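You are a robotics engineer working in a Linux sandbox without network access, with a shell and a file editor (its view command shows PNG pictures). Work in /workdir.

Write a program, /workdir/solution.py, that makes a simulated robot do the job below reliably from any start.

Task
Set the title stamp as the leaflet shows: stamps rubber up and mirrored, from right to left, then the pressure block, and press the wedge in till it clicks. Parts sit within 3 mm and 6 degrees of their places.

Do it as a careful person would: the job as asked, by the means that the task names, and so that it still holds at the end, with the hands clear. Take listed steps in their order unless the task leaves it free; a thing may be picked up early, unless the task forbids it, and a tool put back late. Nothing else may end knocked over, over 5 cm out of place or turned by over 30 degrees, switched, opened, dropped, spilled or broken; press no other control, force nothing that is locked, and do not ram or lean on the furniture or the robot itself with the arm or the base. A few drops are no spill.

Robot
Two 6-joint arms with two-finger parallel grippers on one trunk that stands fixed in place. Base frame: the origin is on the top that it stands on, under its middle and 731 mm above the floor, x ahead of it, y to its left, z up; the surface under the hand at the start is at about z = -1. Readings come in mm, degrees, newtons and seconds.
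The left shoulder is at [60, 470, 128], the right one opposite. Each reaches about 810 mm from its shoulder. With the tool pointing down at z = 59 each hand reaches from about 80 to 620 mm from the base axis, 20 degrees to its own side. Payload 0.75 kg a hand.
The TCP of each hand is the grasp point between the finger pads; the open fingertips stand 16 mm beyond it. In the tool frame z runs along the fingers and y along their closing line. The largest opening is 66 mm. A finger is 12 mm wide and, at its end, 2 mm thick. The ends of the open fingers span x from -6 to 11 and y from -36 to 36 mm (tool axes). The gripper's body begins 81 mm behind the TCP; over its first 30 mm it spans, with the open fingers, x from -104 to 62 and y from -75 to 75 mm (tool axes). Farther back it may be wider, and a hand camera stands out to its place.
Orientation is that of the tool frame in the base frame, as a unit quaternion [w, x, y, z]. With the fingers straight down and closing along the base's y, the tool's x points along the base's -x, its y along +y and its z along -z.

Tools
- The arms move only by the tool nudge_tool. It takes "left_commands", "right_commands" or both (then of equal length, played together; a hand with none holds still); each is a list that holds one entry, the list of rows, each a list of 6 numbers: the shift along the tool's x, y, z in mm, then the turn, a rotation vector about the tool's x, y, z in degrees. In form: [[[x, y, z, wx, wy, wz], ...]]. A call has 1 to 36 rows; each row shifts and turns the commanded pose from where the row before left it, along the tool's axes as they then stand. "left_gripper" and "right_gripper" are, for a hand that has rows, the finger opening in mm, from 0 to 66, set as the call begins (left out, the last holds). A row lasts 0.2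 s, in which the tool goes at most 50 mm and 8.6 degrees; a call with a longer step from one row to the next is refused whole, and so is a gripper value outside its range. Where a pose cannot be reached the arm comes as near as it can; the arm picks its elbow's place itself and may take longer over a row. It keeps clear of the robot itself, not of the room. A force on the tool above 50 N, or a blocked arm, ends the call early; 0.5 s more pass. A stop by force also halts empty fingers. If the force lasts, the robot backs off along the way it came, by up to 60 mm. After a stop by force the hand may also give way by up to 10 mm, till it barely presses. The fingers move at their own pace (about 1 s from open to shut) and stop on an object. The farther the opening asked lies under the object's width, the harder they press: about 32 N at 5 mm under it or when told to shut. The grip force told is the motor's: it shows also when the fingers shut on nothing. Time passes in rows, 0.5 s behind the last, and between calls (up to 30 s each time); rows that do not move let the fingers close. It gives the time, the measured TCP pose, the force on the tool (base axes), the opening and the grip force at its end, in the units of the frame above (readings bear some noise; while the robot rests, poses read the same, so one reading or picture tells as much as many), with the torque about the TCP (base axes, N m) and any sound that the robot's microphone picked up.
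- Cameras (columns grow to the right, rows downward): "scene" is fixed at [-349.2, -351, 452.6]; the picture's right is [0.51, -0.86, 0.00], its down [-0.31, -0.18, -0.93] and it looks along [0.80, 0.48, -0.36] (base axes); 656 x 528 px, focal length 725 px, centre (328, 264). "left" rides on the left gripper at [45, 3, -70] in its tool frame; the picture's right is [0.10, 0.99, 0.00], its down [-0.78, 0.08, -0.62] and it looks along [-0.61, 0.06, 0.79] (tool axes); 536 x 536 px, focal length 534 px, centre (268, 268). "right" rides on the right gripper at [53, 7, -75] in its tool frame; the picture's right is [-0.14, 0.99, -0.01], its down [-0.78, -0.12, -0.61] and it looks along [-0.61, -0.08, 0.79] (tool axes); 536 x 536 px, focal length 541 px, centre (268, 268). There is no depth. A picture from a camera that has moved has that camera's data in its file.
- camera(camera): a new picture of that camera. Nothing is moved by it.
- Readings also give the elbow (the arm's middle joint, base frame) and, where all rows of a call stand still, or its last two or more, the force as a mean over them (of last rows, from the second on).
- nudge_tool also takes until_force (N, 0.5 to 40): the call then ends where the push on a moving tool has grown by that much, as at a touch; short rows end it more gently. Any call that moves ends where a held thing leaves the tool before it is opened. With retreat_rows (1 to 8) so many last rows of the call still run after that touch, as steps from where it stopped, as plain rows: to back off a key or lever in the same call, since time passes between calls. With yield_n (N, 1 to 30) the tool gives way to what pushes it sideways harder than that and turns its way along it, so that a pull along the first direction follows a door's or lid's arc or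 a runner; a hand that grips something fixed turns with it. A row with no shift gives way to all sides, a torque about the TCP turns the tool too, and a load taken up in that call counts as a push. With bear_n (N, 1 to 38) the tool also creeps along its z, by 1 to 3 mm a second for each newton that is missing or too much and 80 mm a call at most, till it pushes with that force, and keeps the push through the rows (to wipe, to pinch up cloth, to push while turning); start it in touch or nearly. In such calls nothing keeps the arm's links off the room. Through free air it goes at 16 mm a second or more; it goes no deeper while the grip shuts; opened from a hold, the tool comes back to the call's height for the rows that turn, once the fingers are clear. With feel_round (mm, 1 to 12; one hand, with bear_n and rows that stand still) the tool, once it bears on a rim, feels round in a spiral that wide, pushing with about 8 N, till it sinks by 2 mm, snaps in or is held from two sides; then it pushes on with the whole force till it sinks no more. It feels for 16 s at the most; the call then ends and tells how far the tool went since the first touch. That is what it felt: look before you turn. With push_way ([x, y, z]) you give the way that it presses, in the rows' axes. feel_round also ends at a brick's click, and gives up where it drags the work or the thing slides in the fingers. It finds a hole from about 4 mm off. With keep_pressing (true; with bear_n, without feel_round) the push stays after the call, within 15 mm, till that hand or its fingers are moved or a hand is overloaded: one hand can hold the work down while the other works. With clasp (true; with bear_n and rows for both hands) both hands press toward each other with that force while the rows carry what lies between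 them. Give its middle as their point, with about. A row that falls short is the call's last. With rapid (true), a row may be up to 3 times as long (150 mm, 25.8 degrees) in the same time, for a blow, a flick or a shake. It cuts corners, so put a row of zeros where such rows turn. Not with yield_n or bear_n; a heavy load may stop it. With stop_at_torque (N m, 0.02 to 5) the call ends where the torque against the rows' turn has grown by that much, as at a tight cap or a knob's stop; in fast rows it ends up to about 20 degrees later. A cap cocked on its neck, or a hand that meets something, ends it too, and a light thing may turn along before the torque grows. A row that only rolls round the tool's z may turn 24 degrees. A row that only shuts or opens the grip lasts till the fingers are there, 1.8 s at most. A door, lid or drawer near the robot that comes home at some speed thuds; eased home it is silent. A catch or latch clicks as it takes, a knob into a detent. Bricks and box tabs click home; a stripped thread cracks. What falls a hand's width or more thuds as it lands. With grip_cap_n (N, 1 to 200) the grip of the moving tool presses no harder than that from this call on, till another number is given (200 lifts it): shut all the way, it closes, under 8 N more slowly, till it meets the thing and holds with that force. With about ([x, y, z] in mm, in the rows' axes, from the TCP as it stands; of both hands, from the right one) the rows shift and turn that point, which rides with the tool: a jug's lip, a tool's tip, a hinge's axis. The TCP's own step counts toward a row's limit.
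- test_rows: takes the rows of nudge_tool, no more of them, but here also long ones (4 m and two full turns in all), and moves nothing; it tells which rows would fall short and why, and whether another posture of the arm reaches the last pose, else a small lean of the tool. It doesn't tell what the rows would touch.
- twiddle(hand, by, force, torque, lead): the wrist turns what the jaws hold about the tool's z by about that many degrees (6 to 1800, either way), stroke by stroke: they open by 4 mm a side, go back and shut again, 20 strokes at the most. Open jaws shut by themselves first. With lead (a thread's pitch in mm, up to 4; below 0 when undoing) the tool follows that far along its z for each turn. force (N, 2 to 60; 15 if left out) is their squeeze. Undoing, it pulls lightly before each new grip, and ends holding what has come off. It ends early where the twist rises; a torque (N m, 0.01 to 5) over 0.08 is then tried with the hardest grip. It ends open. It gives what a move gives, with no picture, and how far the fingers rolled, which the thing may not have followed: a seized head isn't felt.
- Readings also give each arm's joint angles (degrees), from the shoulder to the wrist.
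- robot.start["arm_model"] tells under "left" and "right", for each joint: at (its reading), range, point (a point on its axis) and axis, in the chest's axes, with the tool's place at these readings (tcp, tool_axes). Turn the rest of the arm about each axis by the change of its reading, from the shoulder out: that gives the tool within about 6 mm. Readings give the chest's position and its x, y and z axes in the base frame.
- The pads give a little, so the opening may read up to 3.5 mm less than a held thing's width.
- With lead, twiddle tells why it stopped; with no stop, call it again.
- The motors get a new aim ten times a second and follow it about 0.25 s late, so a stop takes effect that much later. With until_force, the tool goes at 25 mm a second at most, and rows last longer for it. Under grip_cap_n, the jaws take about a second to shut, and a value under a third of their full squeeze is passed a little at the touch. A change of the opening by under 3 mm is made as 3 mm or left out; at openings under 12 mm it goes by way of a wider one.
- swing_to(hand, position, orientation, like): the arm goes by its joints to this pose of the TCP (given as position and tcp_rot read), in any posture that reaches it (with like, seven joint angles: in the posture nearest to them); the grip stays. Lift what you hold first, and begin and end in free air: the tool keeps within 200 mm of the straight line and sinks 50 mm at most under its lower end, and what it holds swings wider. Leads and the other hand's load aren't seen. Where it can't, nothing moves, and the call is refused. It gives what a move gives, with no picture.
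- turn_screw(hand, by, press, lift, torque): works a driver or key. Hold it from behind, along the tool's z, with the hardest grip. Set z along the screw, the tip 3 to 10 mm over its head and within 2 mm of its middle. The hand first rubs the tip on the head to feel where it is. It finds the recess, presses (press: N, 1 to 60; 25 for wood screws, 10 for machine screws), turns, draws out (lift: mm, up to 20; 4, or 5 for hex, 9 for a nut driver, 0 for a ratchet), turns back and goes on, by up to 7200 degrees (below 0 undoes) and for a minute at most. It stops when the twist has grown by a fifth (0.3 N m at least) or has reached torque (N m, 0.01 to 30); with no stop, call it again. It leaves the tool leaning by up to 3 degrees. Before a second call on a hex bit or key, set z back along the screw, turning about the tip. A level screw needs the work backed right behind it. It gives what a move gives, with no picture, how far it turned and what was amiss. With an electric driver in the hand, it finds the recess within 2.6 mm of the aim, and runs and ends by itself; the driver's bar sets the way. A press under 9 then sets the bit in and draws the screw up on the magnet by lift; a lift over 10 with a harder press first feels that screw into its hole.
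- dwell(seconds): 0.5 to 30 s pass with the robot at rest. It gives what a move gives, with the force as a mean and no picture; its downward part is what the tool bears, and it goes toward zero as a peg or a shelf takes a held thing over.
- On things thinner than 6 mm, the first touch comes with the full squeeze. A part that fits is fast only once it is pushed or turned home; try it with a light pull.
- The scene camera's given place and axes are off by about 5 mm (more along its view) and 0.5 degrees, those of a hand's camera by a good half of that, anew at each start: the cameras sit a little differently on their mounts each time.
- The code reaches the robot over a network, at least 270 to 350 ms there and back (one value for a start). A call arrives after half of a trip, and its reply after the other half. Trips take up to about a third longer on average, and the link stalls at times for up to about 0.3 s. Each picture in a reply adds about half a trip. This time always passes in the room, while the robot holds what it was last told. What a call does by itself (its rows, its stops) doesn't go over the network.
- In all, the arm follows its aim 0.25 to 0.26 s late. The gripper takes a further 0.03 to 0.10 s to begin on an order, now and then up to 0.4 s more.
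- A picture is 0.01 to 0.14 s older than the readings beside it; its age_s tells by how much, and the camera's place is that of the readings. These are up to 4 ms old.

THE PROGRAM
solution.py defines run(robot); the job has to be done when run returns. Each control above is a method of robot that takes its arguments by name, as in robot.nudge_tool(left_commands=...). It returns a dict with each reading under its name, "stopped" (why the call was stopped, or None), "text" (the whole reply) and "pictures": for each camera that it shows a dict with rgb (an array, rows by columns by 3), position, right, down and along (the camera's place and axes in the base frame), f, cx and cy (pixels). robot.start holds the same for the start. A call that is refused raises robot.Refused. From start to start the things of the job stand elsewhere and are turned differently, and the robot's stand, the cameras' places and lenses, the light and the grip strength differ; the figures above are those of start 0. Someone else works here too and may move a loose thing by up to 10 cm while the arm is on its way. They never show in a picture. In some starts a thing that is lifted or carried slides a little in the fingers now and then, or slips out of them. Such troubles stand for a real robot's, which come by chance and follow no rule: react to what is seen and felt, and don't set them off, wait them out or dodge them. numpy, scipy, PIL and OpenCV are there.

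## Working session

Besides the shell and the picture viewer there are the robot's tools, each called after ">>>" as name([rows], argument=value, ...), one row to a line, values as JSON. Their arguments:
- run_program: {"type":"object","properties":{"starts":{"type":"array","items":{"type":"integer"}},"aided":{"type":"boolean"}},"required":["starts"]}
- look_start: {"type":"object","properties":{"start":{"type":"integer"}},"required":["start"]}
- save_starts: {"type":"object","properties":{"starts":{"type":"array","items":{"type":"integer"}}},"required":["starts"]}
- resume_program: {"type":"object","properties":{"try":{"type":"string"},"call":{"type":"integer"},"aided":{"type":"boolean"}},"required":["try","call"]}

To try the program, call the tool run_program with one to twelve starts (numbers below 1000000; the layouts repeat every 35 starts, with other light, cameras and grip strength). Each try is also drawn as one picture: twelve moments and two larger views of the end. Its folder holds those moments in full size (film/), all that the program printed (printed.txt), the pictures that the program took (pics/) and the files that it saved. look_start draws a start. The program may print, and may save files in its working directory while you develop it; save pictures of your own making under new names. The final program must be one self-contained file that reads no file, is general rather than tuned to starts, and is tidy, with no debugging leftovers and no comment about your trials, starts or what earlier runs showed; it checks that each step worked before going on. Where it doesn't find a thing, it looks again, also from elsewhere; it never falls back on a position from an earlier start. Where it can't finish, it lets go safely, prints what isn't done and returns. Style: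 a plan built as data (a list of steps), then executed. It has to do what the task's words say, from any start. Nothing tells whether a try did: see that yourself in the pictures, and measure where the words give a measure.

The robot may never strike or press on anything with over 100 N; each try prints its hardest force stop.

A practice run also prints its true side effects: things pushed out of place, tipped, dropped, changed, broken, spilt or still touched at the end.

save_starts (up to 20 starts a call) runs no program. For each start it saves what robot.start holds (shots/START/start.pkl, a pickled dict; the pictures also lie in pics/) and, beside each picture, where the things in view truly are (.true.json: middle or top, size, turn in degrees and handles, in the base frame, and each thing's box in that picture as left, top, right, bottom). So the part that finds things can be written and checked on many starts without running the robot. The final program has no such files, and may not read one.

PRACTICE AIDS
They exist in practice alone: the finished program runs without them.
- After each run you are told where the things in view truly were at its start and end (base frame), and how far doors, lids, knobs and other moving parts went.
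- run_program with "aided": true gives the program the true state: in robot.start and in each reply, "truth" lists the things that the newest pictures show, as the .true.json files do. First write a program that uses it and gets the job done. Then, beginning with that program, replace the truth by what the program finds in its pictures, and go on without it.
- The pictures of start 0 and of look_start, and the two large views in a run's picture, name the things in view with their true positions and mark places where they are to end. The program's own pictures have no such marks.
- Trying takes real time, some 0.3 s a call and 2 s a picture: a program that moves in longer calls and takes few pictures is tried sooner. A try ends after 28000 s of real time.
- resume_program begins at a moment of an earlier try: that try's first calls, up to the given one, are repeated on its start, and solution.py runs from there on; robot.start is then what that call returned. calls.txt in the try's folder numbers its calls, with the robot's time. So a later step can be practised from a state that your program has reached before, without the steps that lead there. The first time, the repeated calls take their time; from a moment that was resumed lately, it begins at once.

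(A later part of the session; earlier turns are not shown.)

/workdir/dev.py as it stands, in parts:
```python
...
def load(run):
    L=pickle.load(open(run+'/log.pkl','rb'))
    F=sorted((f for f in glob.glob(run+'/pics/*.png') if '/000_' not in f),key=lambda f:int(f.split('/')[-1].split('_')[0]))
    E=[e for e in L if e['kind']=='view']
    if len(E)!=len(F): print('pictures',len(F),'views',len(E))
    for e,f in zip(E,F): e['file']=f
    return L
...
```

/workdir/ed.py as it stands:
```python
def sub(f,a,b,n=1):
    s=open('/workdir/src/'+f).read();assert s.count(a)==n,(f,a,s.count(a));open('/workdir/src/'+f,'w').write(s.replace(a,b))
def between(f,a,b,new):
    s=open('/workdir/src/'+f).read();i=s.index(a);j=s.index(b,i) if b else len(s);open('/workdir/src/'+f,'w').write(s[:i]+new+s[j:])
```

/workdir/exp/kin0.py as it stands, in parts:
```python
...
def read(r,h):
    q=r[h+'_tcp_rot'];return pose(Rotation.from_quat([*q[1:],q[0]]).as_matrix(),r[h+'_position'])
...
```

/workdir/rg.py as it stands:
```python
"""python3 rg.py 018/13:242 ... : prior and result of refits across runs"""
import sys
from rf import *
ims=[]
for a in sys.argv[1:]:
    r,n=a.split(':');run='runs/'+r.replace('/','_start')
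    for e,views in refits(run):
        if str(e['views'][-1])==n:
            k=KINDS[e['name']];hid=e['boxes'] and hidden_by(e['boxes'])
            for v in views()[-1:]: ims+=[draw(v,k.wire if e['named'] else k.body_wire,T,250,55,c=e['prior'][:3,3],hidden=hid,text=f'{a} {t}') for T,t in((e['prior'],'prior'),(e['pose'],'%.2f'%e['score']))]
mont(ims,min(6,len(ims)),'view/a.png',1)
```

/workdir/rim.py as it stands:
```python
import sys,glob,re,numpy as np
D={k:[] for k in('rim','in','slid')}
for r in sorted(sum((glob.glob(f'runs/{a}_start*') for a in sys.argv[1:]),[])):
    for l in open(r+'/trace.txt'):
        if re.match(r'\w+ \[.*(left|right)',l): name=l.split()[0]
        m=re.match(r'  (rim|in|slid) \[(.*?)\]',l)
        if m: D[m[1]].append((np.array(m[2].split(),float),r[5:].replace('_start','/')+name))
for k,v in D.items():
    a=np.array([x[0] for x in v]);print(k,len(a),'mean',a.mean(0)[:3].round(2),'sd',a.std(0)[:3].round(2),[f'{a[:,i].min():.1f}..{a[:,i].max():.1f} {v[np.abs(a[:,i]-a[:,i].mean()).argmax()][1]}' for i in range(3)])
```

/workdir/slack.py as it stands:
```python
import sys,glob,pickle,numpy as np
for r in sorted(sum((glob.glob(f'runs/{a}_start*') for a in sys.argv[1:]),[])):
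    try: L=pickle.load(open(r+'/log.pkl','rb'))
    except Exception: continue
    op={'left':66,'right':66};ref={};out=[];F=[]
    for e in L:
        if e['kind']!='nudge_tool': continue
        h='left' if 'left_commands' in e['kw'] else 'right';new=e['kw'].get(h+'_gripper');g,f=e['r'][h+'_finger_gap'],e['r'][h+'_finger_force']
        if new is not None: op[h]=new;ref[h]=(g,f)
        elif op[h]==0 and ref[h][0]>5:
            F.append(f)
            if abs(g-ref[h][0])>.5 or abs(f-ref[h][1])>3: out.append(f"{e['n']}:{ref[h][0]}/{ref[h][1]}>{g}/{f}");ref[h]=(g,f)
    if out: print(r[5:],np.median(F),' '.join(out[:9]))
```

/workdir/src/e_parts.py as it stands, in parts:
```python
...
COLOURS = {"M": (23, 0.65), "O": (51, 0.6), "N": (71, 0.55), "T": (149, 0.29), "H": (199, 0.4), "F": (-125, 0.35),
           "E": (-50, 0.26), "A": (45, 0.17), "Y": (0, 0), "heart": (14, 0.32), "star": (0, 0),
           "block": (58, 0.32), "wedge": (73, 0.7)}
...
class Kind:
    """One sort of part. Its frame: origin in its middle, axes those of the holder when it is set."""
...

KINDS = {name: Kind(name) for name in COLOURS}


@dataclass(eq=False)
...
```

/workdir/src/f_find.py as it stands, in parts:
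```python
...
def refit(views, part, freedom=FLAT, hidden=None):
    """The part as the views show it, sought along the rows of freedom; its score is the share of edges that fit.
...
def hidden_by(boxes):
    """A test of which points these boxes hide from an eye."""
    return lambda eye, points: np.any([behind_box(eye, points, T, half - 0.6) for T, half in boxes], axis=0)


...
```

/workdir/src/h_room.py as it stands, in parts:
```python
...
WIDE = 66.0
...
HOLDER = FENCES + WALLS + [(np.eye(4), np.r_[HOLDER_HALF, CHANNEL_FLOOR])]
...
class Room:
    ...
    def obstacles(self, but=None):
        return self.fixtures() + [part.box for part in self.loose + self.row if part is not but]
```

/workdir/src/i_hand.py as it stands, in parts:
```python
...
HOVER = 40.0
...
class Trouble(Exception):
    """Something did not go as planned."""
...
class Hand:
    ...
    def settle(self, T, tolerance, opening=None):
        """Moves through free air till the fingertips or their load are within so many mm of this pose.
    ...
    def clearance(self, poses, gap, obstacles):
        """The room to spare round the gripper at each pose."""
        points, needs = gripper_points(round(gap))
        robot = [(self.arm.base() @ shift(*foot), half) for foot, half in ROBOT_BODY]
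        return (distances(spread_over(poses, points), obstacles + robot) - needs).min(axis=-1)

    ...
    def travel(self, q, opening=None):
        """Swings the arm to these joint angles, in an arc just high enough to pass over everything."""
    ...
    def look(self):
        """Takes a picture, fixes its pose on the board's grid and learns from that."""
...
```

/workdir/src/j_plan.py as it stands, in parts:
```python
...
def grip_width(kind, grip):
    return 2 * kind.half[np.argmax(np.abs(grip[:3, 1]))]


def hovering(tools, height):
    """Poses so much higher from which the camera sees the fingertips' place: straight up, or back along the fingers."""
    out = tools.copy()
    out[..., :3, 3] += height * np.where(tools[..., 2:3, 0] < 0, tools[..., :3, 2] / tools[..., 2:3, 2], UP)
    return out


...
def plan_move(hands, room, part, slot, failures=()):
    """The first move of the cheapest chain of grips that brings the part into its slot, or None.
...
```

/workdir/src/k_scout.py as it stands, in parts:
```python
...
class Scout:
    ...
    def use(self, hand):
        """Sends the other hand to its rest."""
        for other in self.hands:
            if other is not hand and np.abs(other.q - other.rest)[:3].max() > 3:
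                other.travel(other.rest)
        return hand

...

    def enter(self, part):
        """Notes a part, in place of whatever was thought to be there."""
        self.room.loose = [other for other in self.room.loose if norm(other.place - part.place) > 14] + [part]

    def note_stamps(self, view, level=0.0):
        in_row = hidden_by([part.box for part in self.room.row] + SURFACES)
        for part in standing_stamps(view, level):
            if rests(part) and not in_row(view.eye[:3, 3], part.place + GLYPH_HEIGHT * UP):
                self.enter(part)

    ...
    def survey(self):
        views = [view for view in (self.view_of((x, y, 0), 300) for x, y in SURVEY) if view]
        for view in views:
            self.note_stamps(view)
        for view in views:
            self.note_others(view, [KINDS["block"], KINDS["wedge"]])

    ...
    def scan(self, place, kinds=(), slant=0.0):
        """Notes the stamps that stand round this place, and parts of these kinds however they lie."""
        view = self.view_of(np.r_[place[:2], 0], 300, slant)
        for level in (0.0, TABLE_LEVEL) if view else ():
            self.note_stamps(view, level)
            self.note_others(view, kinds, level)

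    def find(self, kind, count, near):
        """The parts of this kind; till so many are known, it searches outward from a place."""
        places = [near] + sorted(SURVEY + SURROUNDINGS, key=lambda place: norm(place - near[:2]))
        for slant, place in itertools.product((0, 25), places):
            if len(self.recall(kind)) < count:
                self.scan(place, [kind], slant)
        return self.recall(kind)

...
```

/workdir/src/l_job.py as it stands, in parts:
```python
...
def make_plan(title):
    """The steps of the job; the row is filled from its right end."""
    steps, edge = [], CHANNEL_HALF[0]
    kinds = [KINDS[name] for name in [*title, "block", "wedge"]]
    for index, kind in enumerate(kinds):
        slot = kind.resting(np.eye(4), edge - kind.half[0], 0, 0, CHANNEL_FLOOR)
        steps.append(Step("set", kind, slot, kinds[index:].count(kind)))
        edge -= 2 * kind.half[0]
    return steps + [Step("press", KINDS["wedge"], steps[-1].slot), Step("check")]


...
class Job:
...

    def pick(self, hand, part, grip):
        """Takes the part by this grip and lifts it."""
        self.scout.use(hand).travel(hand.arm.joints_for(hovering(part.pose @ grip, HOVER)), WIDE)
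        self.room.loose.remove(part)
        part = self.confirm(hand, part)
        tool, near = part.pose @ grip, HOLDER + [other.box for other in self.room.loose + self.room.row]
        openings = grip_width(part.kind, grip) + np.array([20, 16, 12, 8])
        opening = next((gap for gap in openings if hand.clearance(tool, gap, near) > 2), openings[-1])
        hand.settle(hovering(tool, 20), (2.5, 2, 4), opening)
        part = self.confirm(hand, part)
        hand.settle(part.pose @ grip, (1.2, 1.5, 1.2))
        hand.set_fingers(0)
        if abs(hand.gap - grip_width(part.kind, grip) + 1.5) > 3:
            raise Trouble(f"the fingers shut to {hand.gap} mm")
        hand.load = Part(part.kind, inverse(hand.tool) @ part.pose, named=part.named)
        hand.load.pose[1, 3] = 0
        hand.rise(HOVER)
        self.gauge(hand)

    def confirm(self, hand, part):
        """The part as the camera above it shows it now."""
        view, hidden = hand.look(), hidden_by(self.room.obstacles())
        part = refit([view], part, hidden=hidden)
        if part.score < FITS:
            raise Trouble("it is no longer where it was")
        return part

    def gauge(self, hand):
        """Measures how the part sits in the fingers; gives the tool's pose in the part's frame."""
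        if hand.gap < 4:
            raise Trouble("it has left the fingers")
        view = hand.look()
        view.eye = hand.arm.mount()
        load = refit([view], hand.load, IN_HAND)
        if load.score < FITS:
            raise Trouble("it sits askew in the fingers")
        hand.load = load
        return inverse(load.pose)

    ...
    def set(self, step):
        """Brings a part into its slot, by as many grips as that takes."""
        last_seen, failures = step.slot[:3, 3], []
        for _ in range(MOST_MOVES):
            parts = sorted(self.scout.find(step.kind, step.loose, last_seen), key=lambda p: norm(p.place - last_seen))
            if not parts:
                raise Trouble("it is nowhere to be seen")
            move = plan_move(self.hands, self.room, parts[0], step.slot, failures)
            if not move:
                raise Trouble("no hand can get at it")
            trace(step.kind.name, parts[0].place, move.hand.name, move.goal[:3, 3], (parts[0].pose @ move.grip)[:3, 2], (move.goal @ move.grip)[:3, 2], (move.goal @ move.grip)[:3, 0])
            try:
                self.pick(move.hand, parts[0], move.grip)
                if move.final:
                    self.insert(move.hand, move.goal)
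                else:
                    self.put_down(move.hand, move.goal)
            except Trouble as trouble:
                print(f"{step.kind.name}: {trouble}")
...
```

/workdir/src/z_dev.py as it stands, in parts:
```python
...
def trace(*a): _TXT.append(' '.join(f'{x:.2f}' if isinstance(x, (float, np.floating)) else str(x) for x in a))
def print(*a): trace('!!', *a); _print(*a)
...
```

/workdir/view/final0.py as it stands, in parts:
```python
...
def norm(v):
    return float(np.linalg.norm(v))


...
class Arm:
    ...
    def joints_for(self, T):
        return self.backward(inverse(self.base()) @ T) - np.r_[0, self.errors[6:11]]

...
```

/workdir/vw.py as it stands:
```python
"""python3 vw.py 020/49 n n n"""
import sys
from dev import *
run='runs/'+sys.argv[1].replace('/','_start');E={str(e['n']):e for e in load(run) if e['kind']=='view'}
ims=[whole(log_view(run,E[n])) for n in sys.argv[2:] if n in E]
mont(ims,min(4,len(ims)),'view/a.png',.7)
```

```bash
cd /workdir && python3 - <<'E'
import pickle,numpy as np
np.set_printoptions(precision=1,suppress=True)
L=pickle.load(open('runs/013_start14/log.pkl','rb'))
for e in L:
    if e['kind']=='nudge_tool' and any(a-2<=e['n']<=a for a in(485,596,616)):
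        r=e['r'];rows=np.array(e['kw']['left_commands'][0]);print(e['n'],r['time'],len(rows),rows.sum(0),e['kw'].get('left_gripper'),r['left_position'],r['left_contact_force'],r['left_finger_gap'],r['left_finger_force'])
E
grep "wedge" runs/013_start14/trace.txt | cut -c1-150 | tail -42
```

```text
483 1043.6 5 [-0.9 -0.6 -0.2  0.1 -0.2 -0.3] None [194.7, -61.3, 36.1] [-0.3, -5.9, -2.8] 38.0 0.0
484 1045.4 3 [ 0. -0. -0.  0. -0.  0.] 0.0 [193.8, -62.6, 36.6] [-0.2, -8.5, -0.2] 16.9 24.5
485 1048.0 7 [-34.2  -0.4 -28.   -0.2  -0.6  -0.4] None [195.2, -61.4, 76.3] [0.6, 2.7, -0.4] 0.0 20.0
594 1333.1 5 [ 0.4  0.   1.1  0.1  0.  -0. ] None [215.8, 0.3, 49.6] [1.5, -1.4, 2.1] 38.0 0.1
595 1335.0 3 [ 0.  0. -0.  0. -0.  0.] 0.0 [216.7, 1.4, 47.7] [0.5, -2.4, 3.1] 16.9 24.5
596 1337.2 7 [ -1.2   5.3 -54.7  -0.4  -1.5  -0.4] None [216.3, 4.2, 82.0] [-1.2, 3.3, -0.9] 0.0 19.8
614 1385.6 5 [ 2.6 -0.4  0.6  0.2  0.7 -0.5] None [214.5, 4.9, 49.5] [0.5, -0.8, 1.3] 37.7 0.1
615 1387.4 3 [ 0.  0.  0.  0. -0. -0.] 0.0 [214.0, 6.8, 47.9] [-1.5, 4.4, 0.2] 16.9 25.1
616 1389.8 7 [ -0.7   4.4 -54.7  -0.6  -1.2  -0.6] None [214.5, 8.3, 85.4] [0.5, -0.2, -0.1] 0.0 19.5
wedge [ 75.05 -88.37  16.  ] left [-105.5    0.    26. ] [-0.  0. -1.] [ 0.  0. -1.] [-1.  0. -0.]
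    refit 532 wedge [0.2  0.34 0.   0.   0.   0.02] 0.86 0.86 seen 1.00 paint 0.90 glyph -
!! wedge: the left hand is held up on its way down
noted wedge [ 75.16 -88.11  16.  ] 0.70
inspected wedge [ 75.3  -88.14  16.  ] [0. 0. 1.] 0.61
wedge [ 75.3  -88.14  16.  ] left [-105.5    0.    26. ] [-0.  0. -1.] [ 0.  0. -1.] [-1.  0. -0.]
    refit 547 wedge [0.05 0.09 0.   0.   0.   0.12] 0.86 0.86 seen 1.00 paint 0.90 glyph -
    refit 553 wedge [ 0.01  0.03  0.    0.    0.   -0.02] 0.88 0.88 seen 1.00 paint 0.87 glyph -
    refit 559 wedge [ 0.04  0.11 -0.04 -0.01  0.38 -0.01] 0.83 0.68 seen 0.62 paint 0.59 glyph -
    refit 561 wedge [ 0.16 -0.04  0.12  0.02 -0.2   0.01] 0.81 0.64 seen 0.62 paint 0.39 glyph -
    refit 567 wedge [-10.36   0.78  -4.84  -2.06  -5.42  -1.52] 0.67 0.77 seen 0.53 paint 0.17 glyph -
!! wedge: it sits askew in the fingers
noted wedge [ 11.24 -88.53  16.  ] 0.56
inspected wedge [ 11.1  -88.62  16.  ] [0. 0. 1.] 0.61
wedge [ 11.1  -88.62  16.  ] left [-105.5    0.    26. ] [ 0.  0. -1.] [ 0.  0. -1.] [-1.  0. -0.]
    refit 588 wedge [0.04 0.09 0.   0.   0.   0.19] 0.75 0.76 seen 1.00 paint 0.87 glyph -
    refit 592 wedge [-0.08 -0.13  0.    0.    0.   -0.01] 0.76 0.78 seen 1.00 paint 0.84 glyph -
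!! wedge: the left arm stopped: stopped in row 5 (left hand): the held thing left the tool; the commanded pose is now the measured one
noted wedge [  7.55 -89.59  16.  ] 0.73
inspected wedge [  7.43 -89.59  16.  ] [0. 0. 1.] 0.62
wedge [  7.43 -89.59  16.  ] left [-105.5    0.    26. ] [ 0. -0. -1.] [ 0.  0. -1.] [-1.  0. -0.]
    refit 610 wedge [ 0.03  0.04  0.    0.    0.   -0.01] 0.75 0.75 seen 1.00 paint 0.86 glyph -
    refit 612 wedge [-0.01 -0.01  0.    0.    0.   -0.05] 0.75 0.75 seen 1.00 paint 0.83 glyph -
!! wedge: the left arm stopped: stopped in row 7 (left hand): the held thing left the tool; the commanded pose is now the measured one
noted wedge [-17.06 -91.75   5.  ] 0.78
inspected wedge [-17.1  -91.73   5.  ] [-1.   -0.01  0.  ] 0.67
wedge [-17.1  -91.73   5.  ] left [-105.5    0.    26. ] [ 0.79  0.01 -0.61] [ 0.61 -0.   -0.79] [ 0.79 -0.    0.61]
    refit 630 wedge [-0.07 -0.09  0.   -0.    0.   -0.04] 0.97 0.97 seen 0.42 paint 0.76 glyph -
    refit 634 wedge [-0.21 -0.1   0.   -0.    0.   -0.12] 0.95 0.95 seen 1.00 paint 0.90 glyph -
    refit 639 wedge [-0.7   0.07 -0.48 -0.01 -1.78  0.01] 0.88 0.60 seen 0.42 paint 0.96 glyph -
    refit 641 wedge [ 1.48 -1.4   8.85  1.18 19.87  1.26] 0.75 0.82 seen 0.58 paint 0.46 glyph -
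    refit 646 wedge [ 1.69  0.17 -3.45 -0.09 -0.11  0.07] 0.72 0.87 seen 0.57 paint 0.97 glyph -
    refit 653 wedge [-0.12  0.31  0.04 -0.03 -0.24  0.01] 0.73 0.70 seen 0.56 paint 0.97 glyph -
    refit 656 wedge [12.08  0.43  0.19 -0.02 -5.6  -0.97] 0.64 0.74 seen 1.00 paint 0.18 glyph -
!! wedge: it sits askew in the fingers
noted wedge [ 38.93 -92.69   5.  ] 0.62
inspected wedge [ 38.81 -92.7    5.  ] [ 1.   -0.06  0.  ] 0.64
wedge [ 38.81 -92.7    5.  ] left [-90.  75.   5.] [ 0. -0. -1.] [-0.  0. -1.] [ 0.87 -0.5  -0.  ]
    refit 673 wedge [ 0.03  0.09  0.    0.   -0.   -0.01] 0.75 0.74 seen 1.00 paint 0.94 glyph -
    refit 677 wedge [ 0.03 -0.    0.   -0.    0.    0.01] 0.82 0.82 seen 1.00 paint 0.91 glyph -
    refit 682 wedge [-0.31  0.13 -0.01  0.02 -0.05  0.02] 0.89 0.88 seen 0.69 paint 0.61 glyph -
    refit 684 wedge [-0.   -0.01  0.07  0.02 -0.07 -0.02] 0.90 0.80 seen 0.69 paint 0.89 glyph -
```

```bash
cd /workdir && cat > e1.py <<'E'
from ed import *
between('k_scout.py','    def enter(self, part):','    def note_stamps','''    def forget(self, place):
        self.room.loose = [part for part in self.room.loose if norm(part.place - place) > 14]

    def enter(self, part):
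        """Notes a part, in place of whatever was thought to be there."""
        self.forget(part.place)
        self.room.loose.append(part)

''')
between('l_job.py','    def pick(self','        hand.settle(hovering(tool, 20)','''    def choose_move(self, step, near, failures):
        """The part to take and its next move; a stop on the way is first seen to be free."""
        for stop_seen in (False, True):
            parts = self.scout.find(step.kind, step.loose, near)
            if not parts:
                raise Trouble("it is nowhere to be seen")
            part = min(parts, key=lambda part: norm(part.place - near))
            move = plan_move(self.hands, self.room, part, step.slot, failures)
            if not move:
                raise Trouble("no hand can get at it")
            if move.final or stop_seen:
                return part, move
            self.scout.scan(move.goal[:3, 3], FILLERS)

    def pick(self, hand, part, grip):
        """Takes the part by this grip and lifts it."""
        self.scout.use(hand).travel(hand.arm.joints_for(hovering(part.pose @ grip, HOVER)), WIDE)
        part = self.confirm(hand, part)
        tool, near = part.pose @ grip, HOLDER + [other.box for other in self.room.loose + self.room.row]
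        openings = grip_width(part.kind, grip) + np.array([20, 16, 12, 8])
        opening = next((gap for gap in openings if hand.clearance(tool, gap, near) > 2), openings[-1])
        if hand.clearance(tool, opening, near) < -1.5:
            raise Trouble("something is in the fingers' way")
''')
sub('l_job.py','''        view, hidden = hand.look(), hidden_by(self.room.obstacles())
        part = refit([view], part, hidden=hidden)
''','''        view = hand.look()
        self.scout.note_stamps(view)
        self.scout.forget(part.place)
        part = refit([view], part, hidden=hidden_by(self.room.obstacles()))
''')
sub('l_job.py','"""The part as the camera above it shows it now."""','"""The part as the camera above it shows it now; its neighbours are noted anew."""')
between('l_job.py','            parts = sorted(self.scout.find','            trace(step.kind.name','''            part, move = self.choose_move(step, last_seen, failures)
''')
s=open('src/l_job.py').read().replace('parts[0]','part');open('src/l_job.py','w').write(s)
sub('k_scout.py','[KINDS["block"], KINDS["wedge"]]','FILLERS')
sub('e_parts.py','''KINDS = {name: Kind(name) for name in COLOURS}
''','''KINDS = {name: Kind(name) for name in COLOURS}
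FILLERS = [KINDS["block"], KINDS["wedge"]]
''')
sub('l_job.py','''[KINDS[name] for name in [*title, "block", "wedge"]]''','[KINDS[name] for name in title] + FILLERS')
E
python3 e1.py && ./build.sh
```

```text
1745 solution.py
```

>>> run_program(starts=[38,39,40,41,42,43,44,45,46,47])

```text
start 38: the program ran to its end; ended at 948 s after 417 calls; force stops 0; side effects: none; picture: runs/021_start38/film.png
truly, at the start (base frame, mm): letter stamp middle [300.0, 221.0, 24.0], turned 139.0 degrees; letter stamp middle [222.0, -253.0, 24.0], turned 50.0 degrees; letter stamp middle [178.0, 143.0, 24.0], turned -173.0 degrees; letter stamp middle [355.0, -316.0, 24.0], turned 163.0 degrees; letter stamp middle [274.0, 296.0, 24.0], turned -91.0 degrees; heart stamp middle [188.0, -110.0, 24.0], turned 36.0 degrees; letter stamp middle [332.0, 139.0, 24.0], turned 61.0 degrees; letter stamp middle [272.0, -307.0, 24.0], turned 177.0 degrees; star stamp middle [438.0, 42.0, 24.0], turned -35.0 degrees; letter stamp middle [294.0, -180.0, 24.0], turned -176.0 degrees; letter stamp middle [158.0, 215.0, 24.0], turned 104.0 degrees; pressure block middle [375.0, -8.0, 23.0], turned 151.0 degrees; locking wedge middle [422.0, -59.0, 15.0], turned 163.0 degrees; spare peg middle [344.0, -245.0, 24.0], turned -98.0 degrees; stamp holder middle [278.0, -10.0, 21.0], turned -85.0 degrees; setting board middle [308.0, -7.0, 5.0], turned -85.0 degrees
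truly, at the end (base frame, mm): letter stamp middle [274.0, 49.0, 34.0], turned -85.0 degrees; letter stamp middle [286.0, -94.0, 34.0], turned 95.0 degrees; letter stamp middle [284.0, -76.0, 34.0], turned -85.0 degrees; letter stamp middle [282.0, -59.0, 34.0], turned -85.0 degrees; letter stamp middle [281.0, -41.0, 34.0], turned -85.0 degrees; heart stamp middle [279.0, -23.0, 34.0], turned -85.0 degrees; letter stamp middle [278.0, -5.0, 34.0], turned -85.0 degrees; letter stamp middle [276.0, 13.0, 34.0], turned -85.0 degrees; star stamp middle [275.0, 31.0, 34.0], turned -85.0 degrees; letter stamp middle [286.0, -112.0, 34.0], turned -85.0 degrees; letter stamp middle [272.0, 67.0, 34.0], turned -85.0 degrees; pressure block middle [271.0, 83.0, 33.0], turned 95.0 degrees; locking wedge middle [270.0, 96.0, 36.0], turned 95.0 degrees; spare peg middle [228.0, 287.0, 24.0], turned -93.0 degrees; spare peg middle [344.0, -245.0, 24.0], turned -98.0 degrees; pink baby t-shirt middle [356.0, -551.0, 14.0], its own corners (two of the hem, then the upper outer ends) [[406.0, -574.0, -7.0], [349.0, -609.0, -7.0], [311.0, -584.0, -7.0], [429.0, -477.0, -7.0]], the middle of its top edge [328.0, -561.0, 22.0], 28% lying open
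O: it is no longer where it was
The title is set and the wedge has clicked.
cpu 77 calls 417

start 39: the program ran to its end; ended at 858 s after 392 calls; force stops 0; side effects: none; picture: runs/021_start39/film.png
truly, at the start (base frame, mm): letter stamp middle [298.0, 225.0, 31.0], turned 29.0 degrees; letter stamp middle [255.0, -288.0, 31.0], turned -92.0 degrees; letter stamp middle [176.0, 146.0, 31.0], turned 105.0 degrees; letter stamp middle [385.0, -368.0, 31.0], turned 22.0 degrees; letter stamp middle [338.0, 252.0, 31.0], turned 136.0 degrees; heart stamp middle [291.0, -204.0, 31.0], turned -126.0 degrees; letter stamp middle [339.0, 133.0, 31.0], turned 125.0 degrees; letter stamp middle [266.0, -336.0, 31.0], turned 1.0 degrees; star stamp middle [434.0, 23.0, 31.0], turned 134.0 degrees; letter stamp middle [347.0, -219.0, 31.0], turned -154.0 degrees; letter stamp middle [217.0, 242.0, 31.0], turned -13.0 degrees; pressure block middle [387.0, 5.0, 29.0], turned 23.0 degrees; locking wedge middle [442.0, -36.0, 21.0], turned -16.0 degrees; stamp holder middle [288.0, -19.0, 27.0], turned -85.0 degrees; spare peg middle [354.0, -254.0, 31.0], turned -98.0 degrees; setting board middle [318.0, -16.0, 12.0], turned -85.0 degrees
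truly, at the end (base frame, mm): letter stamp middle [283.0, 40.0, 41.0], turned -85.0 degrees; letter stamp middle [295.0, -104.0, 41.0], turned -85.0 degrees; letter stamp middle [294.0, -86.0, 41.0], turned 95.0 degrees; letter stamp middle [292.0, -68.0, 41.0], turned -85.0 degrees; letter stamp middle [291.0, -50.0, 41.0], turned 95.0 degrees; heart stamp middle [289.0, -32.0, 41.0], turned -85.0 degrees; letter stamp middle [287.0, -14.0, 41.0], turned 95.0 degrees; letter stamp middle [286.0, 4.0, 41.0], turned -85.0 degrees; star stamp middle [284.0, 22.0, 41.0], turned -85.0 degrees; letter stamp middle [297.0, -122.0, 41.0], turned -85.0 degrees; letter stamp middle [281.0, 58.0, 41.0], turned -85.0 degrees; pressure block middle [280.0, 74.0, 39.0], turned -85.0 degrees; locking wedge middle [279.0, 87.0, 42.0], turned 95.0 degrees; spare peg middle [236.0, 278.0, 31.0], turned -93.0 degrees; spare peg middle [354.0, -254.0, 31.0], turned -98.0 degrees; pink baby t-shirt middle [368.0, -560.0, 20.0], its own corners (two of the hem, then the upper outer ends) [[418.0, -583.0, 0.0], [360.0, -618.0, 0.0], [323.0, -593.0, -1.0], [440.0, -486.0, -1.0]], the middle of its top edge [340.0, -570.0, 28.0], 28% lying open
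The title is set and the wedge has clicked.
cpu 69 calls 392

start 40: the program ran to its end; ended at 982 s after 416 calls; force stops 0; side effects: none; picture: runs/021_start40/film.png
truly, at the start (base frame, mm): letter stamp middle [216.0, 228.0, 24.0], turned -174.0 degrees; letter stamp middle [198.0, -260.0, 24.0], turned -171.0 degrees; letter stamp middle [145.0, 92.0, 24.0], turned -72.0 degrees; letter stamp middle [353.0, -355.0, 24.0], turned 85.0 degrees; letter stamp middle [170.0, 277.0, 24.0], turned -119.0 degrees; heart stamp middle [190.0, -155.0, 24.0], turned 91.0 degrees; letter stamp middle [250.0, 159.0, 24.0], turned -162.0 degrees; letter stamp middle [255.0, -277.0, 24.0], turned -77.0 degrees; star stamp middle [347.0, 37.0, 24.0], turned 54.0 degrees; letter stamp middle [302.0, -192.0, 24.0], turned -165.0 degrees; letter stamp middle [151.0, 221.0, 24.0], turned 131.0 degrees; pressure block middle [398.0, 10.0, 22.0], turned 51.0 degrees; locking wedge middle [388.0, -47.0, 14.0], turned 134.0 degrees; title stamp leaflet middle [514.0, 64.0, 124.0], turned -78.0 degrees; spare peg middle [314.0, -232.0, 24.0], turned -91.0 degrees; stamp holder middle [220.0, -6.0, 20.0], turned -78.0 degrees
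truly, at the end (base frame, mm): letter stamp middle [207.0, 52.0, 34.0], turned -78.0 degrees; letter stamp middle [237.0, -89.0, 34.0], turned -78.0 degrees; letter stamp middle [233.0, -72.0, 34.0], turned 102.0 degrees; letter stamp middle [230.0, -54.0, 34.0], turned -78.0 degrees; letter stamp middle [226.0, -36.0, 34.0], turned 102.0 degrees; heart stamp middle [222.0, -19.0, 34.0], turned -78.0 degrees; letter stamp middle [218.0, -1.0, 34.0], turned -78.0 degrees; letter stamp middle [214.0, 16.0, 34.0], turned -78.0 degrees; star stamp middle [211.0, 34.0, 34.0], turned -78.0 degrees; letter stamp middle [241.0, -107.0, 34.0], turned -78.0 degrees; letter stamp middle [203.0, 69.0, 34.0], turned -78.0 degrees; pressure block middle [200.0, 85.0, 32.0], turned 102.0 degrees; locking wedge middle [197.0, 98.0, 36.0], turned 102.0 degrees; spare peg middle [133.0, 282.0, 24.0], turned -86.0 degrees; spare peg middle [314.0, -232.0, 24.0], turned -91.0 degrees; pink baby t-shirt middle [364.0, -534.0, 14.0], its own corners (two of the hem, then the upper outer ends) [[416.0, -550.0, -7.0], [364.0, -593.0, -7.0], [324.0, -572.0, -8.0], [427.0, -452.0, -8.0]], the middle of its top edge [337.0, -547.0, 21.0], 28% lying open
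H: it is no longer where it was
The title is set and the wedge has clicked.
cpu 80 calls 416

start 41: the program ran to its end; ended at 1147 s after 523 calls; force stops 0; side effects: none; picture: runs/021_start41/film.png
truly, at the start (base frame, mm): letter stamp middle [351.0, 236.0, 25.0], turned 28.0 degrees; letter stamp middle [277.0, -249.0, 25.0], turned -108.0 degrees; letter stamp middle [257.0, 137.0, 25.0], turned -57.0 degrees; letter stamp middle [349.0, -309.0, 25.0], turned -23.0 degrees; heart stamp middle [233.0, -209.0, 25.0], turned -128.0 degrees; letter stamp middle [353.0, 201.0, 25.0], turned 126.0 degrees; letter stamp middle [210.0, -269.0, 25.0], turned 10.0 degrees; star stamp middle [385.0, 45.0, 25.0], turned 176.0 degrees; letter stamp middle [317.0, -195.0, 25.0], turned -27.0 degrees; letter stamp middle [281.0, 264.0, 25.0], turned -37.0 degrees; pressure block middle [448.0, 20.0, 23.0], turned 105.0 degrees; locking wedge middle [452.0, -169.0, 15.0], turned 24.0 degrees; spare peg middle [354.0, -221.0, 25.0], turned -102.0 degrees; stamp holder middle [305.0, 18.0, 21.0], turned -89.0 degrees; setting board middle [335.0, 19.0, 6.0], turned -89.0 degrees; title stamp leaflet middle [605.0, 23.0, 125.0], turned -89.0 degrees
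truly, at the end (base frame, mm): letter stamp middle [305.0, 78.0, 35.0], turned -89.0 degrees; letter stamp middle [306.0, -66.0, 35.0], turned -89.0 degrees; letter stamp middle [307.0, -48.0, 35.0], turned -89.0 degrees; letter stamp middle [306.0, -30.0, 35.0], turned -89.0 degrees; letter stamp middle [306.0, -12.0, 35.0], turned 91.0 degrees; heart stamp middle [305.0, 6.0, 35.0], turned -89.0 degrees; letter stamp middle [306.0, 24.0, 35.0], turned 91.0 degrees; letter stamp middle [305.0, 42.0, 35.0], turned -89.0 degrees; star stamp middle [305.0, 60.0, 35.0], turned -89.0 degrees; letter stamp middle [307.0, -84.0, 35.0], turned -89.0 degrees; letter stamp middle [304.0, 96.0, 35.0], turned -89.0 degrees; pressure block middle [304.0, 112.0, 33.0], turned 91.0 degrees; locking wedge middle [304.0, 125.0, 37.0], turned -89.0 degrees; spare peg middle [275.0, 318.0, 25.0], turned -97.0 degrees; pink baby t-shirt middle [346.0, -527.0, 15.0], its own corners (two of the hem, then the upper outer ends) [[393.0, -554.0, -6.0], [334.0, -585.0, -6.0], [298.0, -557.0, -7.0], [423.0, -459.0, -7.0]], the middle of its top edge [317.0, -535.0, 22.0], 28% lying open; spare peg middle [354.0, -221.0, 25.0], turned -102.0 degrees
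wedge: it does not sit right
wedge: it is not in its slot
The title is set and the wedge has clicked.
cpu 97 calls 523

start 42: the program ran to its end; ended at 905 s after 408 calls; force stops 0; side effects: none; picture: runs/021_start42/film.png
truly, at the start (base frame, mm): letter stamp middle [385.0, 228.0, 28.0], turned -36.0 degrees; letter stamp middle [161.0, -234.0, 28.0], turned -175.0 degrees; letter stamp middle [236.0, 162.0, 28.0], turned -31.0 degrees; letter stamp middle [348.0, -288.0, 28.0], turned -122.0 degrees; letter stamp middle [386.0, 321.0, 28.0], turned -42.0 degrees; heart stamp middle [194.0, -191.0, 28.0], turned -6.0 degrees; letter stamp middle [400.0, 114.0, 28.0], turned -61.0 degrees; letter stamp middle [260.0, -345.0, 28.0], turned 102.0 degrees; star stamp middle [441.0, 51.0, 28.0], turned 35.0 degrees; letter stamp middle [354.0, -131.0, 28.0], turned 6.0 degrees; letter stamp middle [297.0, 236.0, 28.0], turned 115.0 degrees; pressure block middle [457.0, -48.0, 26.0], turned -131.0 degrees; locking wedge middle [424.0, -85.0, 18.0], turned 54.0 degrees; spare peg middle [324.0, -246.0, 28.0], turned -110.0 degrees; stamp holder middle [308.0, -3.0, 24.0], turned -97.0 degrees; setting board middle [337.0, -6.0, 9.0], turned -97.0 degrees
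truly, at the end (base frame, mm): letter stamp middle [314.0, 57.0, 38.0], turned -97.0 degrees; letter stamp middle [297.0, -87.0, 38.0], turned -97.0 degrees; letter stamp middle [300.0, -69.0, 38.0], turned 83.0 degrees; letter stamp middle [302.0, -51.0, 38.0], turned -97.0 degrees; letter stamp middle [304.0, -33.0, 38.0], turned 83.0 degrees; heart stamp middle [306.0, -15.0, 38.0], turned -97.0 degrees; letter stamp middle [309.0, 3.0, 38.0], turned 83.0 degrees; letter stamp middle [310.0, 21.0, 38.0], turned -97.0 degrees; star stamp middle [312.0, 39.0, 38.0], turned -97.0 degrees; letter stamp middle [295.0, -105.0, 38.0], turned -97.0 degrees; letter stamp middle [316.0, 75.0, 38.0], turned -97.0 degrees; pressure block middle [318.0, 91.0, 36.0], turned -97.0 degrees; locking wedge middle [320.0, 103.0, 39.0], turned 83.0 degrees; spare peg middle [319.0, 298.0, 28.0], turned -105.0 degrees; spare peg middle [324.0, -246.0, 28.0], turned -110.0 degrees; pink baby t-shirt middle [274.0, -548.0, 17.0], its own corners (two of the hem, then the upper outer ends) [[318.0, -581.0, -3.0], [255.0, -604.0, -3.0], [223.0, -572.0, -4.0], [360.0, -491.0, -4.0]], the middle of its top edge [244.0, -552.0, 25.0], 28% lying open
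O: it is no longer where it was
The title is set and the wedge has clicked.
cpu 73 calls 408

start 43: the program ran to its end; ended at 962 s after 424 calls; force stops 0; side effects: none; picture: runs/021_start43/film.png
truly, at the start (base frame, mm): letter stamp middle [363.0, 341.0, 30.0], turned 172.0 degrees; letter stamp middle [234.0, -156.0, 30.0], turned -17.0 degrees; letter stamp middle [230.0, 282.0, 30.0], turned 33.0 degrees; letter stamp middle [300.0, -168.0, 30.0], turned 14.0 degrees; letter stamp middle [422.0, 414.0, 30.0], turned 143.0 degrees; heart stamp middle [171.0, -18.0, 30.0], turned -167.0 degrees; letter stamp middle [363.0, 286.0, 30.0], turned -139.0 degrees; letter stamp middle [184.0, -204.0, 30.0], turned -98.0 degrees; star stamp middle [408.0, 243.0, 30.0], turned -66.0 degrees; letter stamp middle [351.0, -24.0, 30.0], turned -168.0 degrees; letter stamp middle [297.0, 390.0, 30.0], turned -147.0 degrees; pressure block middle [461.0, 113.0, 28.0], turned -92.0 degrees; locking wedge middle [400.0, 56.0, 20.0], turned -143.0 degrees; spare peg middle [311.0, -121.0, 30.0], turned -111.0 degrees; spare peg middle [318.0, 424.0, 30.0], turned -106.0 degrees; stamp holder middle [300.0, 123.0, 26.0], turned -98.0 degrees
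truly, at the end (base frame, mm): letter stamp middle [309.0, 181.0, 40.0], turned -98.0 degrees; letter stamp middle [288.0, 39.0, 40.0], turned -98.0 degrees; letter stamp middle [291.0, 57.0, 40.0], turned -98.0 degrees; letter stamp middle [293.0, 75.0, 40.0], turned -98.0 degrees; letter stamp middle [296.0, 92.0, 40.0], turned 82.0 degrees; heart stamp middle [299.0, 110.0, 40.0], turned -98.0 degrees; letter stamp middle [302.0, 128.0, 40.0], turned 82.0 degrees; letter stamp middle [304.0, 146.0, 40.0], turned -98.0 degrees; star stamp middle [307.0, 164.0, 40.0], turned -98.0 degrees; letter stamp middle [286.0, 21.0, 40.0], turned -98.0 degrees; letter stamp middle [312.0, 199.0, 40.0], turned -98.0 degrees; pressure block middle [314.0, 215.0, 38.0], turned 82.0 degrees; locking wedge middle [316.0, 228.0, 41.0], turned 82.0 degrees; spare peg middle [318.0, 424.0, 30.0], turned -106.0 degrees; pink baby t-shirt middle [255.0, -422.0, 19.0], its own corners (two of the hem, then the upper outer ends) [[298.0, -455.0, -1.0], [234.0, -477.0, -1.0], [203.0, -444.0, -2.0], [342.0, -367.0, -2.0]], the middle of its top edge [225.0, -425.0, 27.0], 28% lying open; stamp holder middle [300.0, 123.0, 26.0], turned -98.0 degrees
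M: it is no longer where it was
The title is set and the wedge has clicked.
cpu 77 calls 424

start 44: the program ran to its end; ended at 869 s after 398 calls; force stops 0; side effects: none; picture: runs/021_start44/film.png
truly, at the start (base frame, mm): letter stamp middle [315.0, 263.0, 24.0], turned -176.0 degrees; letter stamp middle [257.0, -228.0, 24.0], turned 116.0 degrees; letter stamp middle [218.0, 174.0, 24.0], turned 18.0 degrees; letter stamp middle [332.0, -350.0, 24.0], turned 36.0 degrees; letter stamp middle [335.0, 313.0, 24.0], turned -51.0 degrees; heart stamp middle [241.0, -187.0, 24.0], turned 8.0 degrees; letter stamp middle [321.0, 200.0, 24.0], turned 31.0 degrees; letter stamp middle [254.0, -350.0, 24.0], turned -87.0 degrees; star stamp middle [359.0, 108.0, 24.0], turned -99.0 degrees; letter stamp middle [282.0, -191.0, 24.0], turned 176.0 degrees; letter stamp middle [218.0, 255.0, 24.0], turned 40.0 degrees; pressure block middle [426.0, 26.0, 22.0], turned 151.0 degrees; locking wedge middle [403.0, -47.0, 14.0], turned -112.0 degrees; stamp holder middle [276.0, 6.0, 20.0], turned -91.0 degrees; setting board middle [306.0, 6.0, 5.0], turned -91.0 degrees; spare peg middle [318.0, -234.0, 24.0], turned -104.0 degrees
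truly, at the end (base frame, mm): letter stamp middle [276.0, 65.0, 34.0], turned -91.0 degrees; letter stamp middle [275.0, -79.0, 34.0], turned 89.0 degrees; letter stamp middle [275.0, -61.0, 34.0], turned 89.0 degrees; letter stamp middle [275.0, -43.0, 34.0], turned -91.0 degrees; letter stamp middle [276.0, -25.0, 34.0], turned -91.0 degrees; heart stamp middle [276.0, -7.0, 34.0], turned -91.0 degrees; letter stamp middle [276.0, 11.0, 34.0], turned 89.0 degrees; letter stamp middle [276.0, 29.0, 34.0], turned -91.0 degrees; star stamp middle [277.0, 47.0, 34.0], turned -91.0 degrees; letter stamp middle [275.0, -97.0, 34.0], turned -91.0 degrees; letter stamp middle [277.0, 83.0, 34.0], turned -91.0 degrees; pressure block middle [277.0, 99.0, 32.0], turned 89.0 degrees; locking wedge middle [277.0, 112.0, 35.0], turned 89.0 degrees; spare peg middle [254.0, 306.0, 24.0], turned -99.0 degrees; pink baby t-shirt middle [302.0, -540.0, 14.0], its own corners (two of the hem, then the upper outer ends) [[349.0, -568.0, -7.0], [288.0, -597.0, -7.0], [254.0, -569.0, -8.0], [381.0, -474.0, -8.0]], the middle of its top edge [273.0, -547.0, 21.0], 28% lying open; spare peg middle [318.0, -234.0, 24.0], turned -104.0 degrees
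The title is set and the wedge has clicked.
cpu 74 calls 398

start 45: the program ran to its end; ended at 914 s after 410 calls; force stops 0; side effects: none; picture: runs/021_start45/film.png
truly, at the start (base frame, mm): letter stamp middle [340.0, 140.0, 30.0], turned -52.0 degrees; letter stamp middle [231.0, -399.0, 30.0], turned 26.0 degrees; letter stamp middle [205.0, 61.0, 30.0], turned -127.0 degrees; letter stamp middle [318.0, -488.0, 30.0], turned 160.0 degrees; letter stamp middle [329.0, 187.0, 30.0], turned -169.0 degrees; heart stamp middle [178.0, -349.0, 30.0], turned 136.0 degrees; letter stamp middle [342.0, 51.0, 30.0], turned -158.0 degrees; letter stamp middle [205.0, -423.0, 30.0], turned 137.0 degrees; star stamp middle [341.0, -16.0, 30.0], turned 161.0 degrees; letter stamp middle [336.0, -292.0, 30.0], turned 8.0 degrees; letter stamp middle [183.0, 151.0, 30.0], turned 111.0 degrees; pressure block middle [364.0, -88.0, 28.0], turned 135.0 degrees; locking wedge middle [395.0, -182.0, 20.0], turned 94.0 degrees; spare peg middle [345.0, -344.0, 30.0], turned -101.0 degrees; stamp holder middle [293.0, -106.0, 26.0], turned -88.0 degrees; setting board middle [323.0, -105.0, 11.0], turned -88.0 degrees
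truly, at the end (base frame, mm): letter stamp middle [292.0, -47.0, 40.0], turned -88.0 degrees; letter stamp middle [296.0, -191.0, 40.0], turned 92.0 degrees; letter stamp middle [295.0, -173.0, 40.0], turned -88.0 degrees; letter stamp middle [295.0, -155.0, 40.0], turned -88.0 degrees; letter stamp middle [295.0, -137.0, 40.0], turned 92.0 degrees; heart stamp middle [294.0, -119.0, 40.0], turned -88.0 degrees; letter stamp middle [294.0, -101.0, 40.0], turned 92.0 degrees; letter stamp middle [293.0, -83.0, 40.0], turned -88.0 degrees; star stamp middle [292.0, -65.0, 40.0], turned -88.0 degrees; letter stamp middle [296.0, -209.0, 40.0], turned -88.0 degrees; letter stamp middle [292.0, -29.0, 40.0], turned -88.0 degrees; pressure block middle [291.0, -12.0, 38.0], turned -88.0 degrees; locking wedge middle [291.0, 0.0, 41.0], turned 91.0 degrees; spare peg middle [345.0, -344.0, 30.0], turned -101.0 degrees; spare peg middle [260.0, 194.0, 30.0], turned -96.0 degrees; pink baby t-shirt middle [341.0, -650.0, 19.0], its own corners (two of the hem, then the upper outer ends) [[389.0, -676.0, -1.0], [330.0, -708.0, -1.0], [294.0, -681.0, -2.0], [417.0, -581.0, -2.0]], the middle of its top edge [312.0, -659.0, 27.0], 28% lying open
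The title is set and the wedge has clicked.
cpu 83 calls 410

start 46: the program ran to its end; ended at 930 s after 412 calls; force stops 0; side effects: none; picture: runs/021_start46/film.png
truly, at the start (base frame, mm): letter stamp middle [297.0, 191.0, 33.0], turned -43.0 degrees; letter stamp middle [255.0, -294.0, 33.0], turned -129.0 degrees; letter stamp middle [188.0, 121.0, 33.0], turned 100.0 degrees; letter stamp middle [330.0, -332.0, 33.0], turned -55.0 degrees; letter stamp middle [256.0, 263.0, 33.0], turned 50.0 degrees; heart stamp middle [251.0, -213.0, 33.0], turned 72.0 degrees; letter stamp middle [333.0, 99.0, 33.0], turned 54.0 degrees; letter stamp middle [231.0, -409.0, 33.0], turned -106.0 degrees; star stamp middle [381.0, 62.0, 33.0], turned 104.0 degrees; letter stamp middle [304.0, -190.0, 33.0], turned 88.0 degrees; letter stamp middle [201.0, 193.0, 33.0], turned -95.0 degrees; pressure block middle [401.0, -52.0, 31.0], turned 57.0 degrees; locking wedge middle [379.0, -158.0, 23.0], turned -46.0 degrees; spare peg middle [331.0, -286.0, 33.0], turned -97.0 degrees; stamp holder middle [263.0, -51.0, 29.0], turned -84.0 degrees; setting board middle [293.0, -49.0, 13.0], turned -84.0 degrees
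truly, at the end (base frame, mm): letter stamp middle [257.0, 7.0, 43.0], turned -85.0 degrees; letter stamp middle [271.0, -136.0, 43.0], turned -84.0 degrees; letter stamp middle [270.0, -118.0, 43.0], turned -84.0 degrees; letter stamp middle [268.0, -100.0, 43.0], turned -84.0 degrees; letter stamp middle [266.0, -82.0, 43.0], turned -84.0 degrees; heart stamp middle [265.0, -64.0, 43.0], turned -84.0 degrees; letter stamp middle [263.0, -46.0, 43.0], turned 96.0 degrees; letter stamp middle [261.0, -29.0, 43.0], turned -85.0 degrees; star stamp middle [259.0, -10.0, 43.0], turned -85.0 degrees; letter stamp middle [273.0, -154.0, 43.0], turned -84.0 degrees; letter stamp middle [255.0, 25.0, 43.0], turned -85.0 degrees; pressure block middle [254.0, 41.0, 41.0], turned -85.0 degrees; locking wedge middle [253.0, 54.0, 44.0], turned 95.0 degrees; spare peg middle [331.0, -286.0, 33.0], turned -97.0 degrees; spare peg middle [209.0, 245.0, 33.0], turned -92.0 degrees; pink baby t-shirt middle [347.0, -592.0, 22.0], its own corners (two of the hem, then the upper outer ends) [[397.0, -614.0, 2.0], [340.0, -650.0, 2.0], [302.0, -625.0, 1.0], [419.0, -518.0, 1.0]], the middle of its top edge [319.0, -602.0, 30.0], 28% lying open
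The title is set and the wedge has clicked.
cpu 72 calls 412

start 47: the program ran to its end; ended at 967 s after 413 calls; force stops 0; side effects: none; picture: runs/021_start47/film.png
truly, at the start (base frame, mm): letter stamp middle [350.0, 232.0, 23.0], turned 86.0 degrees; letter stamp middle [297.0, -291.0, 23.0], turned 159.0 degrees; letter stamp middle [201.0, 131.0, 23.0], turned 25.0 degrees; letter stamp middle [432.0, -328.0, 23.0], turned 27.0 degrees; letter stamp middle [373.0, 288.0, 23.0], turned 28.0 degrees; heart stamp middle [241.0, -144.0, 23.0], turned 76.0 degrees; letter stamp middle [352.0, 127.0, 23.0], turned 11.0 degrees; letter stamp middle [260.0, -371.0, 23.0], turned -87.0 degrees; star stamp middle [467.0, 61.0, 23.0], turned -31.0 degrees; letter stamp middle [380.0, -137.0, 23.0], turned 43.0 degrees; letter stamp middle [203.0, 174.0, 23.0], turned 93.0 degrees; pressure block middle [452.0, -74.0, 21.0], turned -44.0 degrees; locking wedge middle [481.0, -128.0, 13.0], turned 37.0 degrees; stamp holder middle [319.0, -47.0, 19.0], turned -86.0 degrees; spare peg middle [274.0, 251.0, 23.0], turned -94.0 degrees; setting board middle [349.0, -45.0, 4.0], turned -86.0 degrees
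truly, at the end (base frame, mm): letter stamp middle [315.0, 13.0, 33.0], turned -86.0 degrees; letter stamp middle [324.0, -131.0, 33.0], turned -86.0 degrees; letter stamp middle [324.0, -113.0, 33.0], turned -86.0 degrees; letter stamp middle [323.0, -95.0, 33.0], turned -86.0 degrees; letter stamp middle [321.0, -77.0, 33.0], turned 94.0 degrees; heart stamp middle [320.0, -59.0, 33.0], turned -86.0 degrees; letter stamp middle [319.0, -41.0, 33.0], turned -86.0 degrees; letter stamp middle [318.0, -23.0, 33.0], turned -86.0 degrees; star stamp middle [317.0, -5.0, 33.0], turned -86.0 degrees; letter stamp middle [326.0, -149.0, 33.0], turned -86.0 degrees; letter stamp middle [314.0, 31.0, 33.0], turned -86.0 degrees; pressure block middle [313.0, 47.0, 31.0], turned 94.0 degrees; locking wedge middle [312.0, 59.0, 34.0], turned 94.0 degrees; spare peg middle [274.0, 251.0, 23.0], turned -94.0 degrees; spare peg middle [379.0, -284.0, 23.0], turned -99.0 degrees; pink baby t-shirt middle [386.0, -589.0, 12.0], its own corners (two of the hem, then the upper outer ends) [[435.0, -614.0, -8.0], [377.0, -648.0, -8.0], [340.0, -622.0, -9.0], [460.0, -518.0, -9.0]], the middle of its top edge [358.0, -599.0, 20.0], 28% lying open
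The title is set and the wedge has clicked.
cpu 79 calls 413
```

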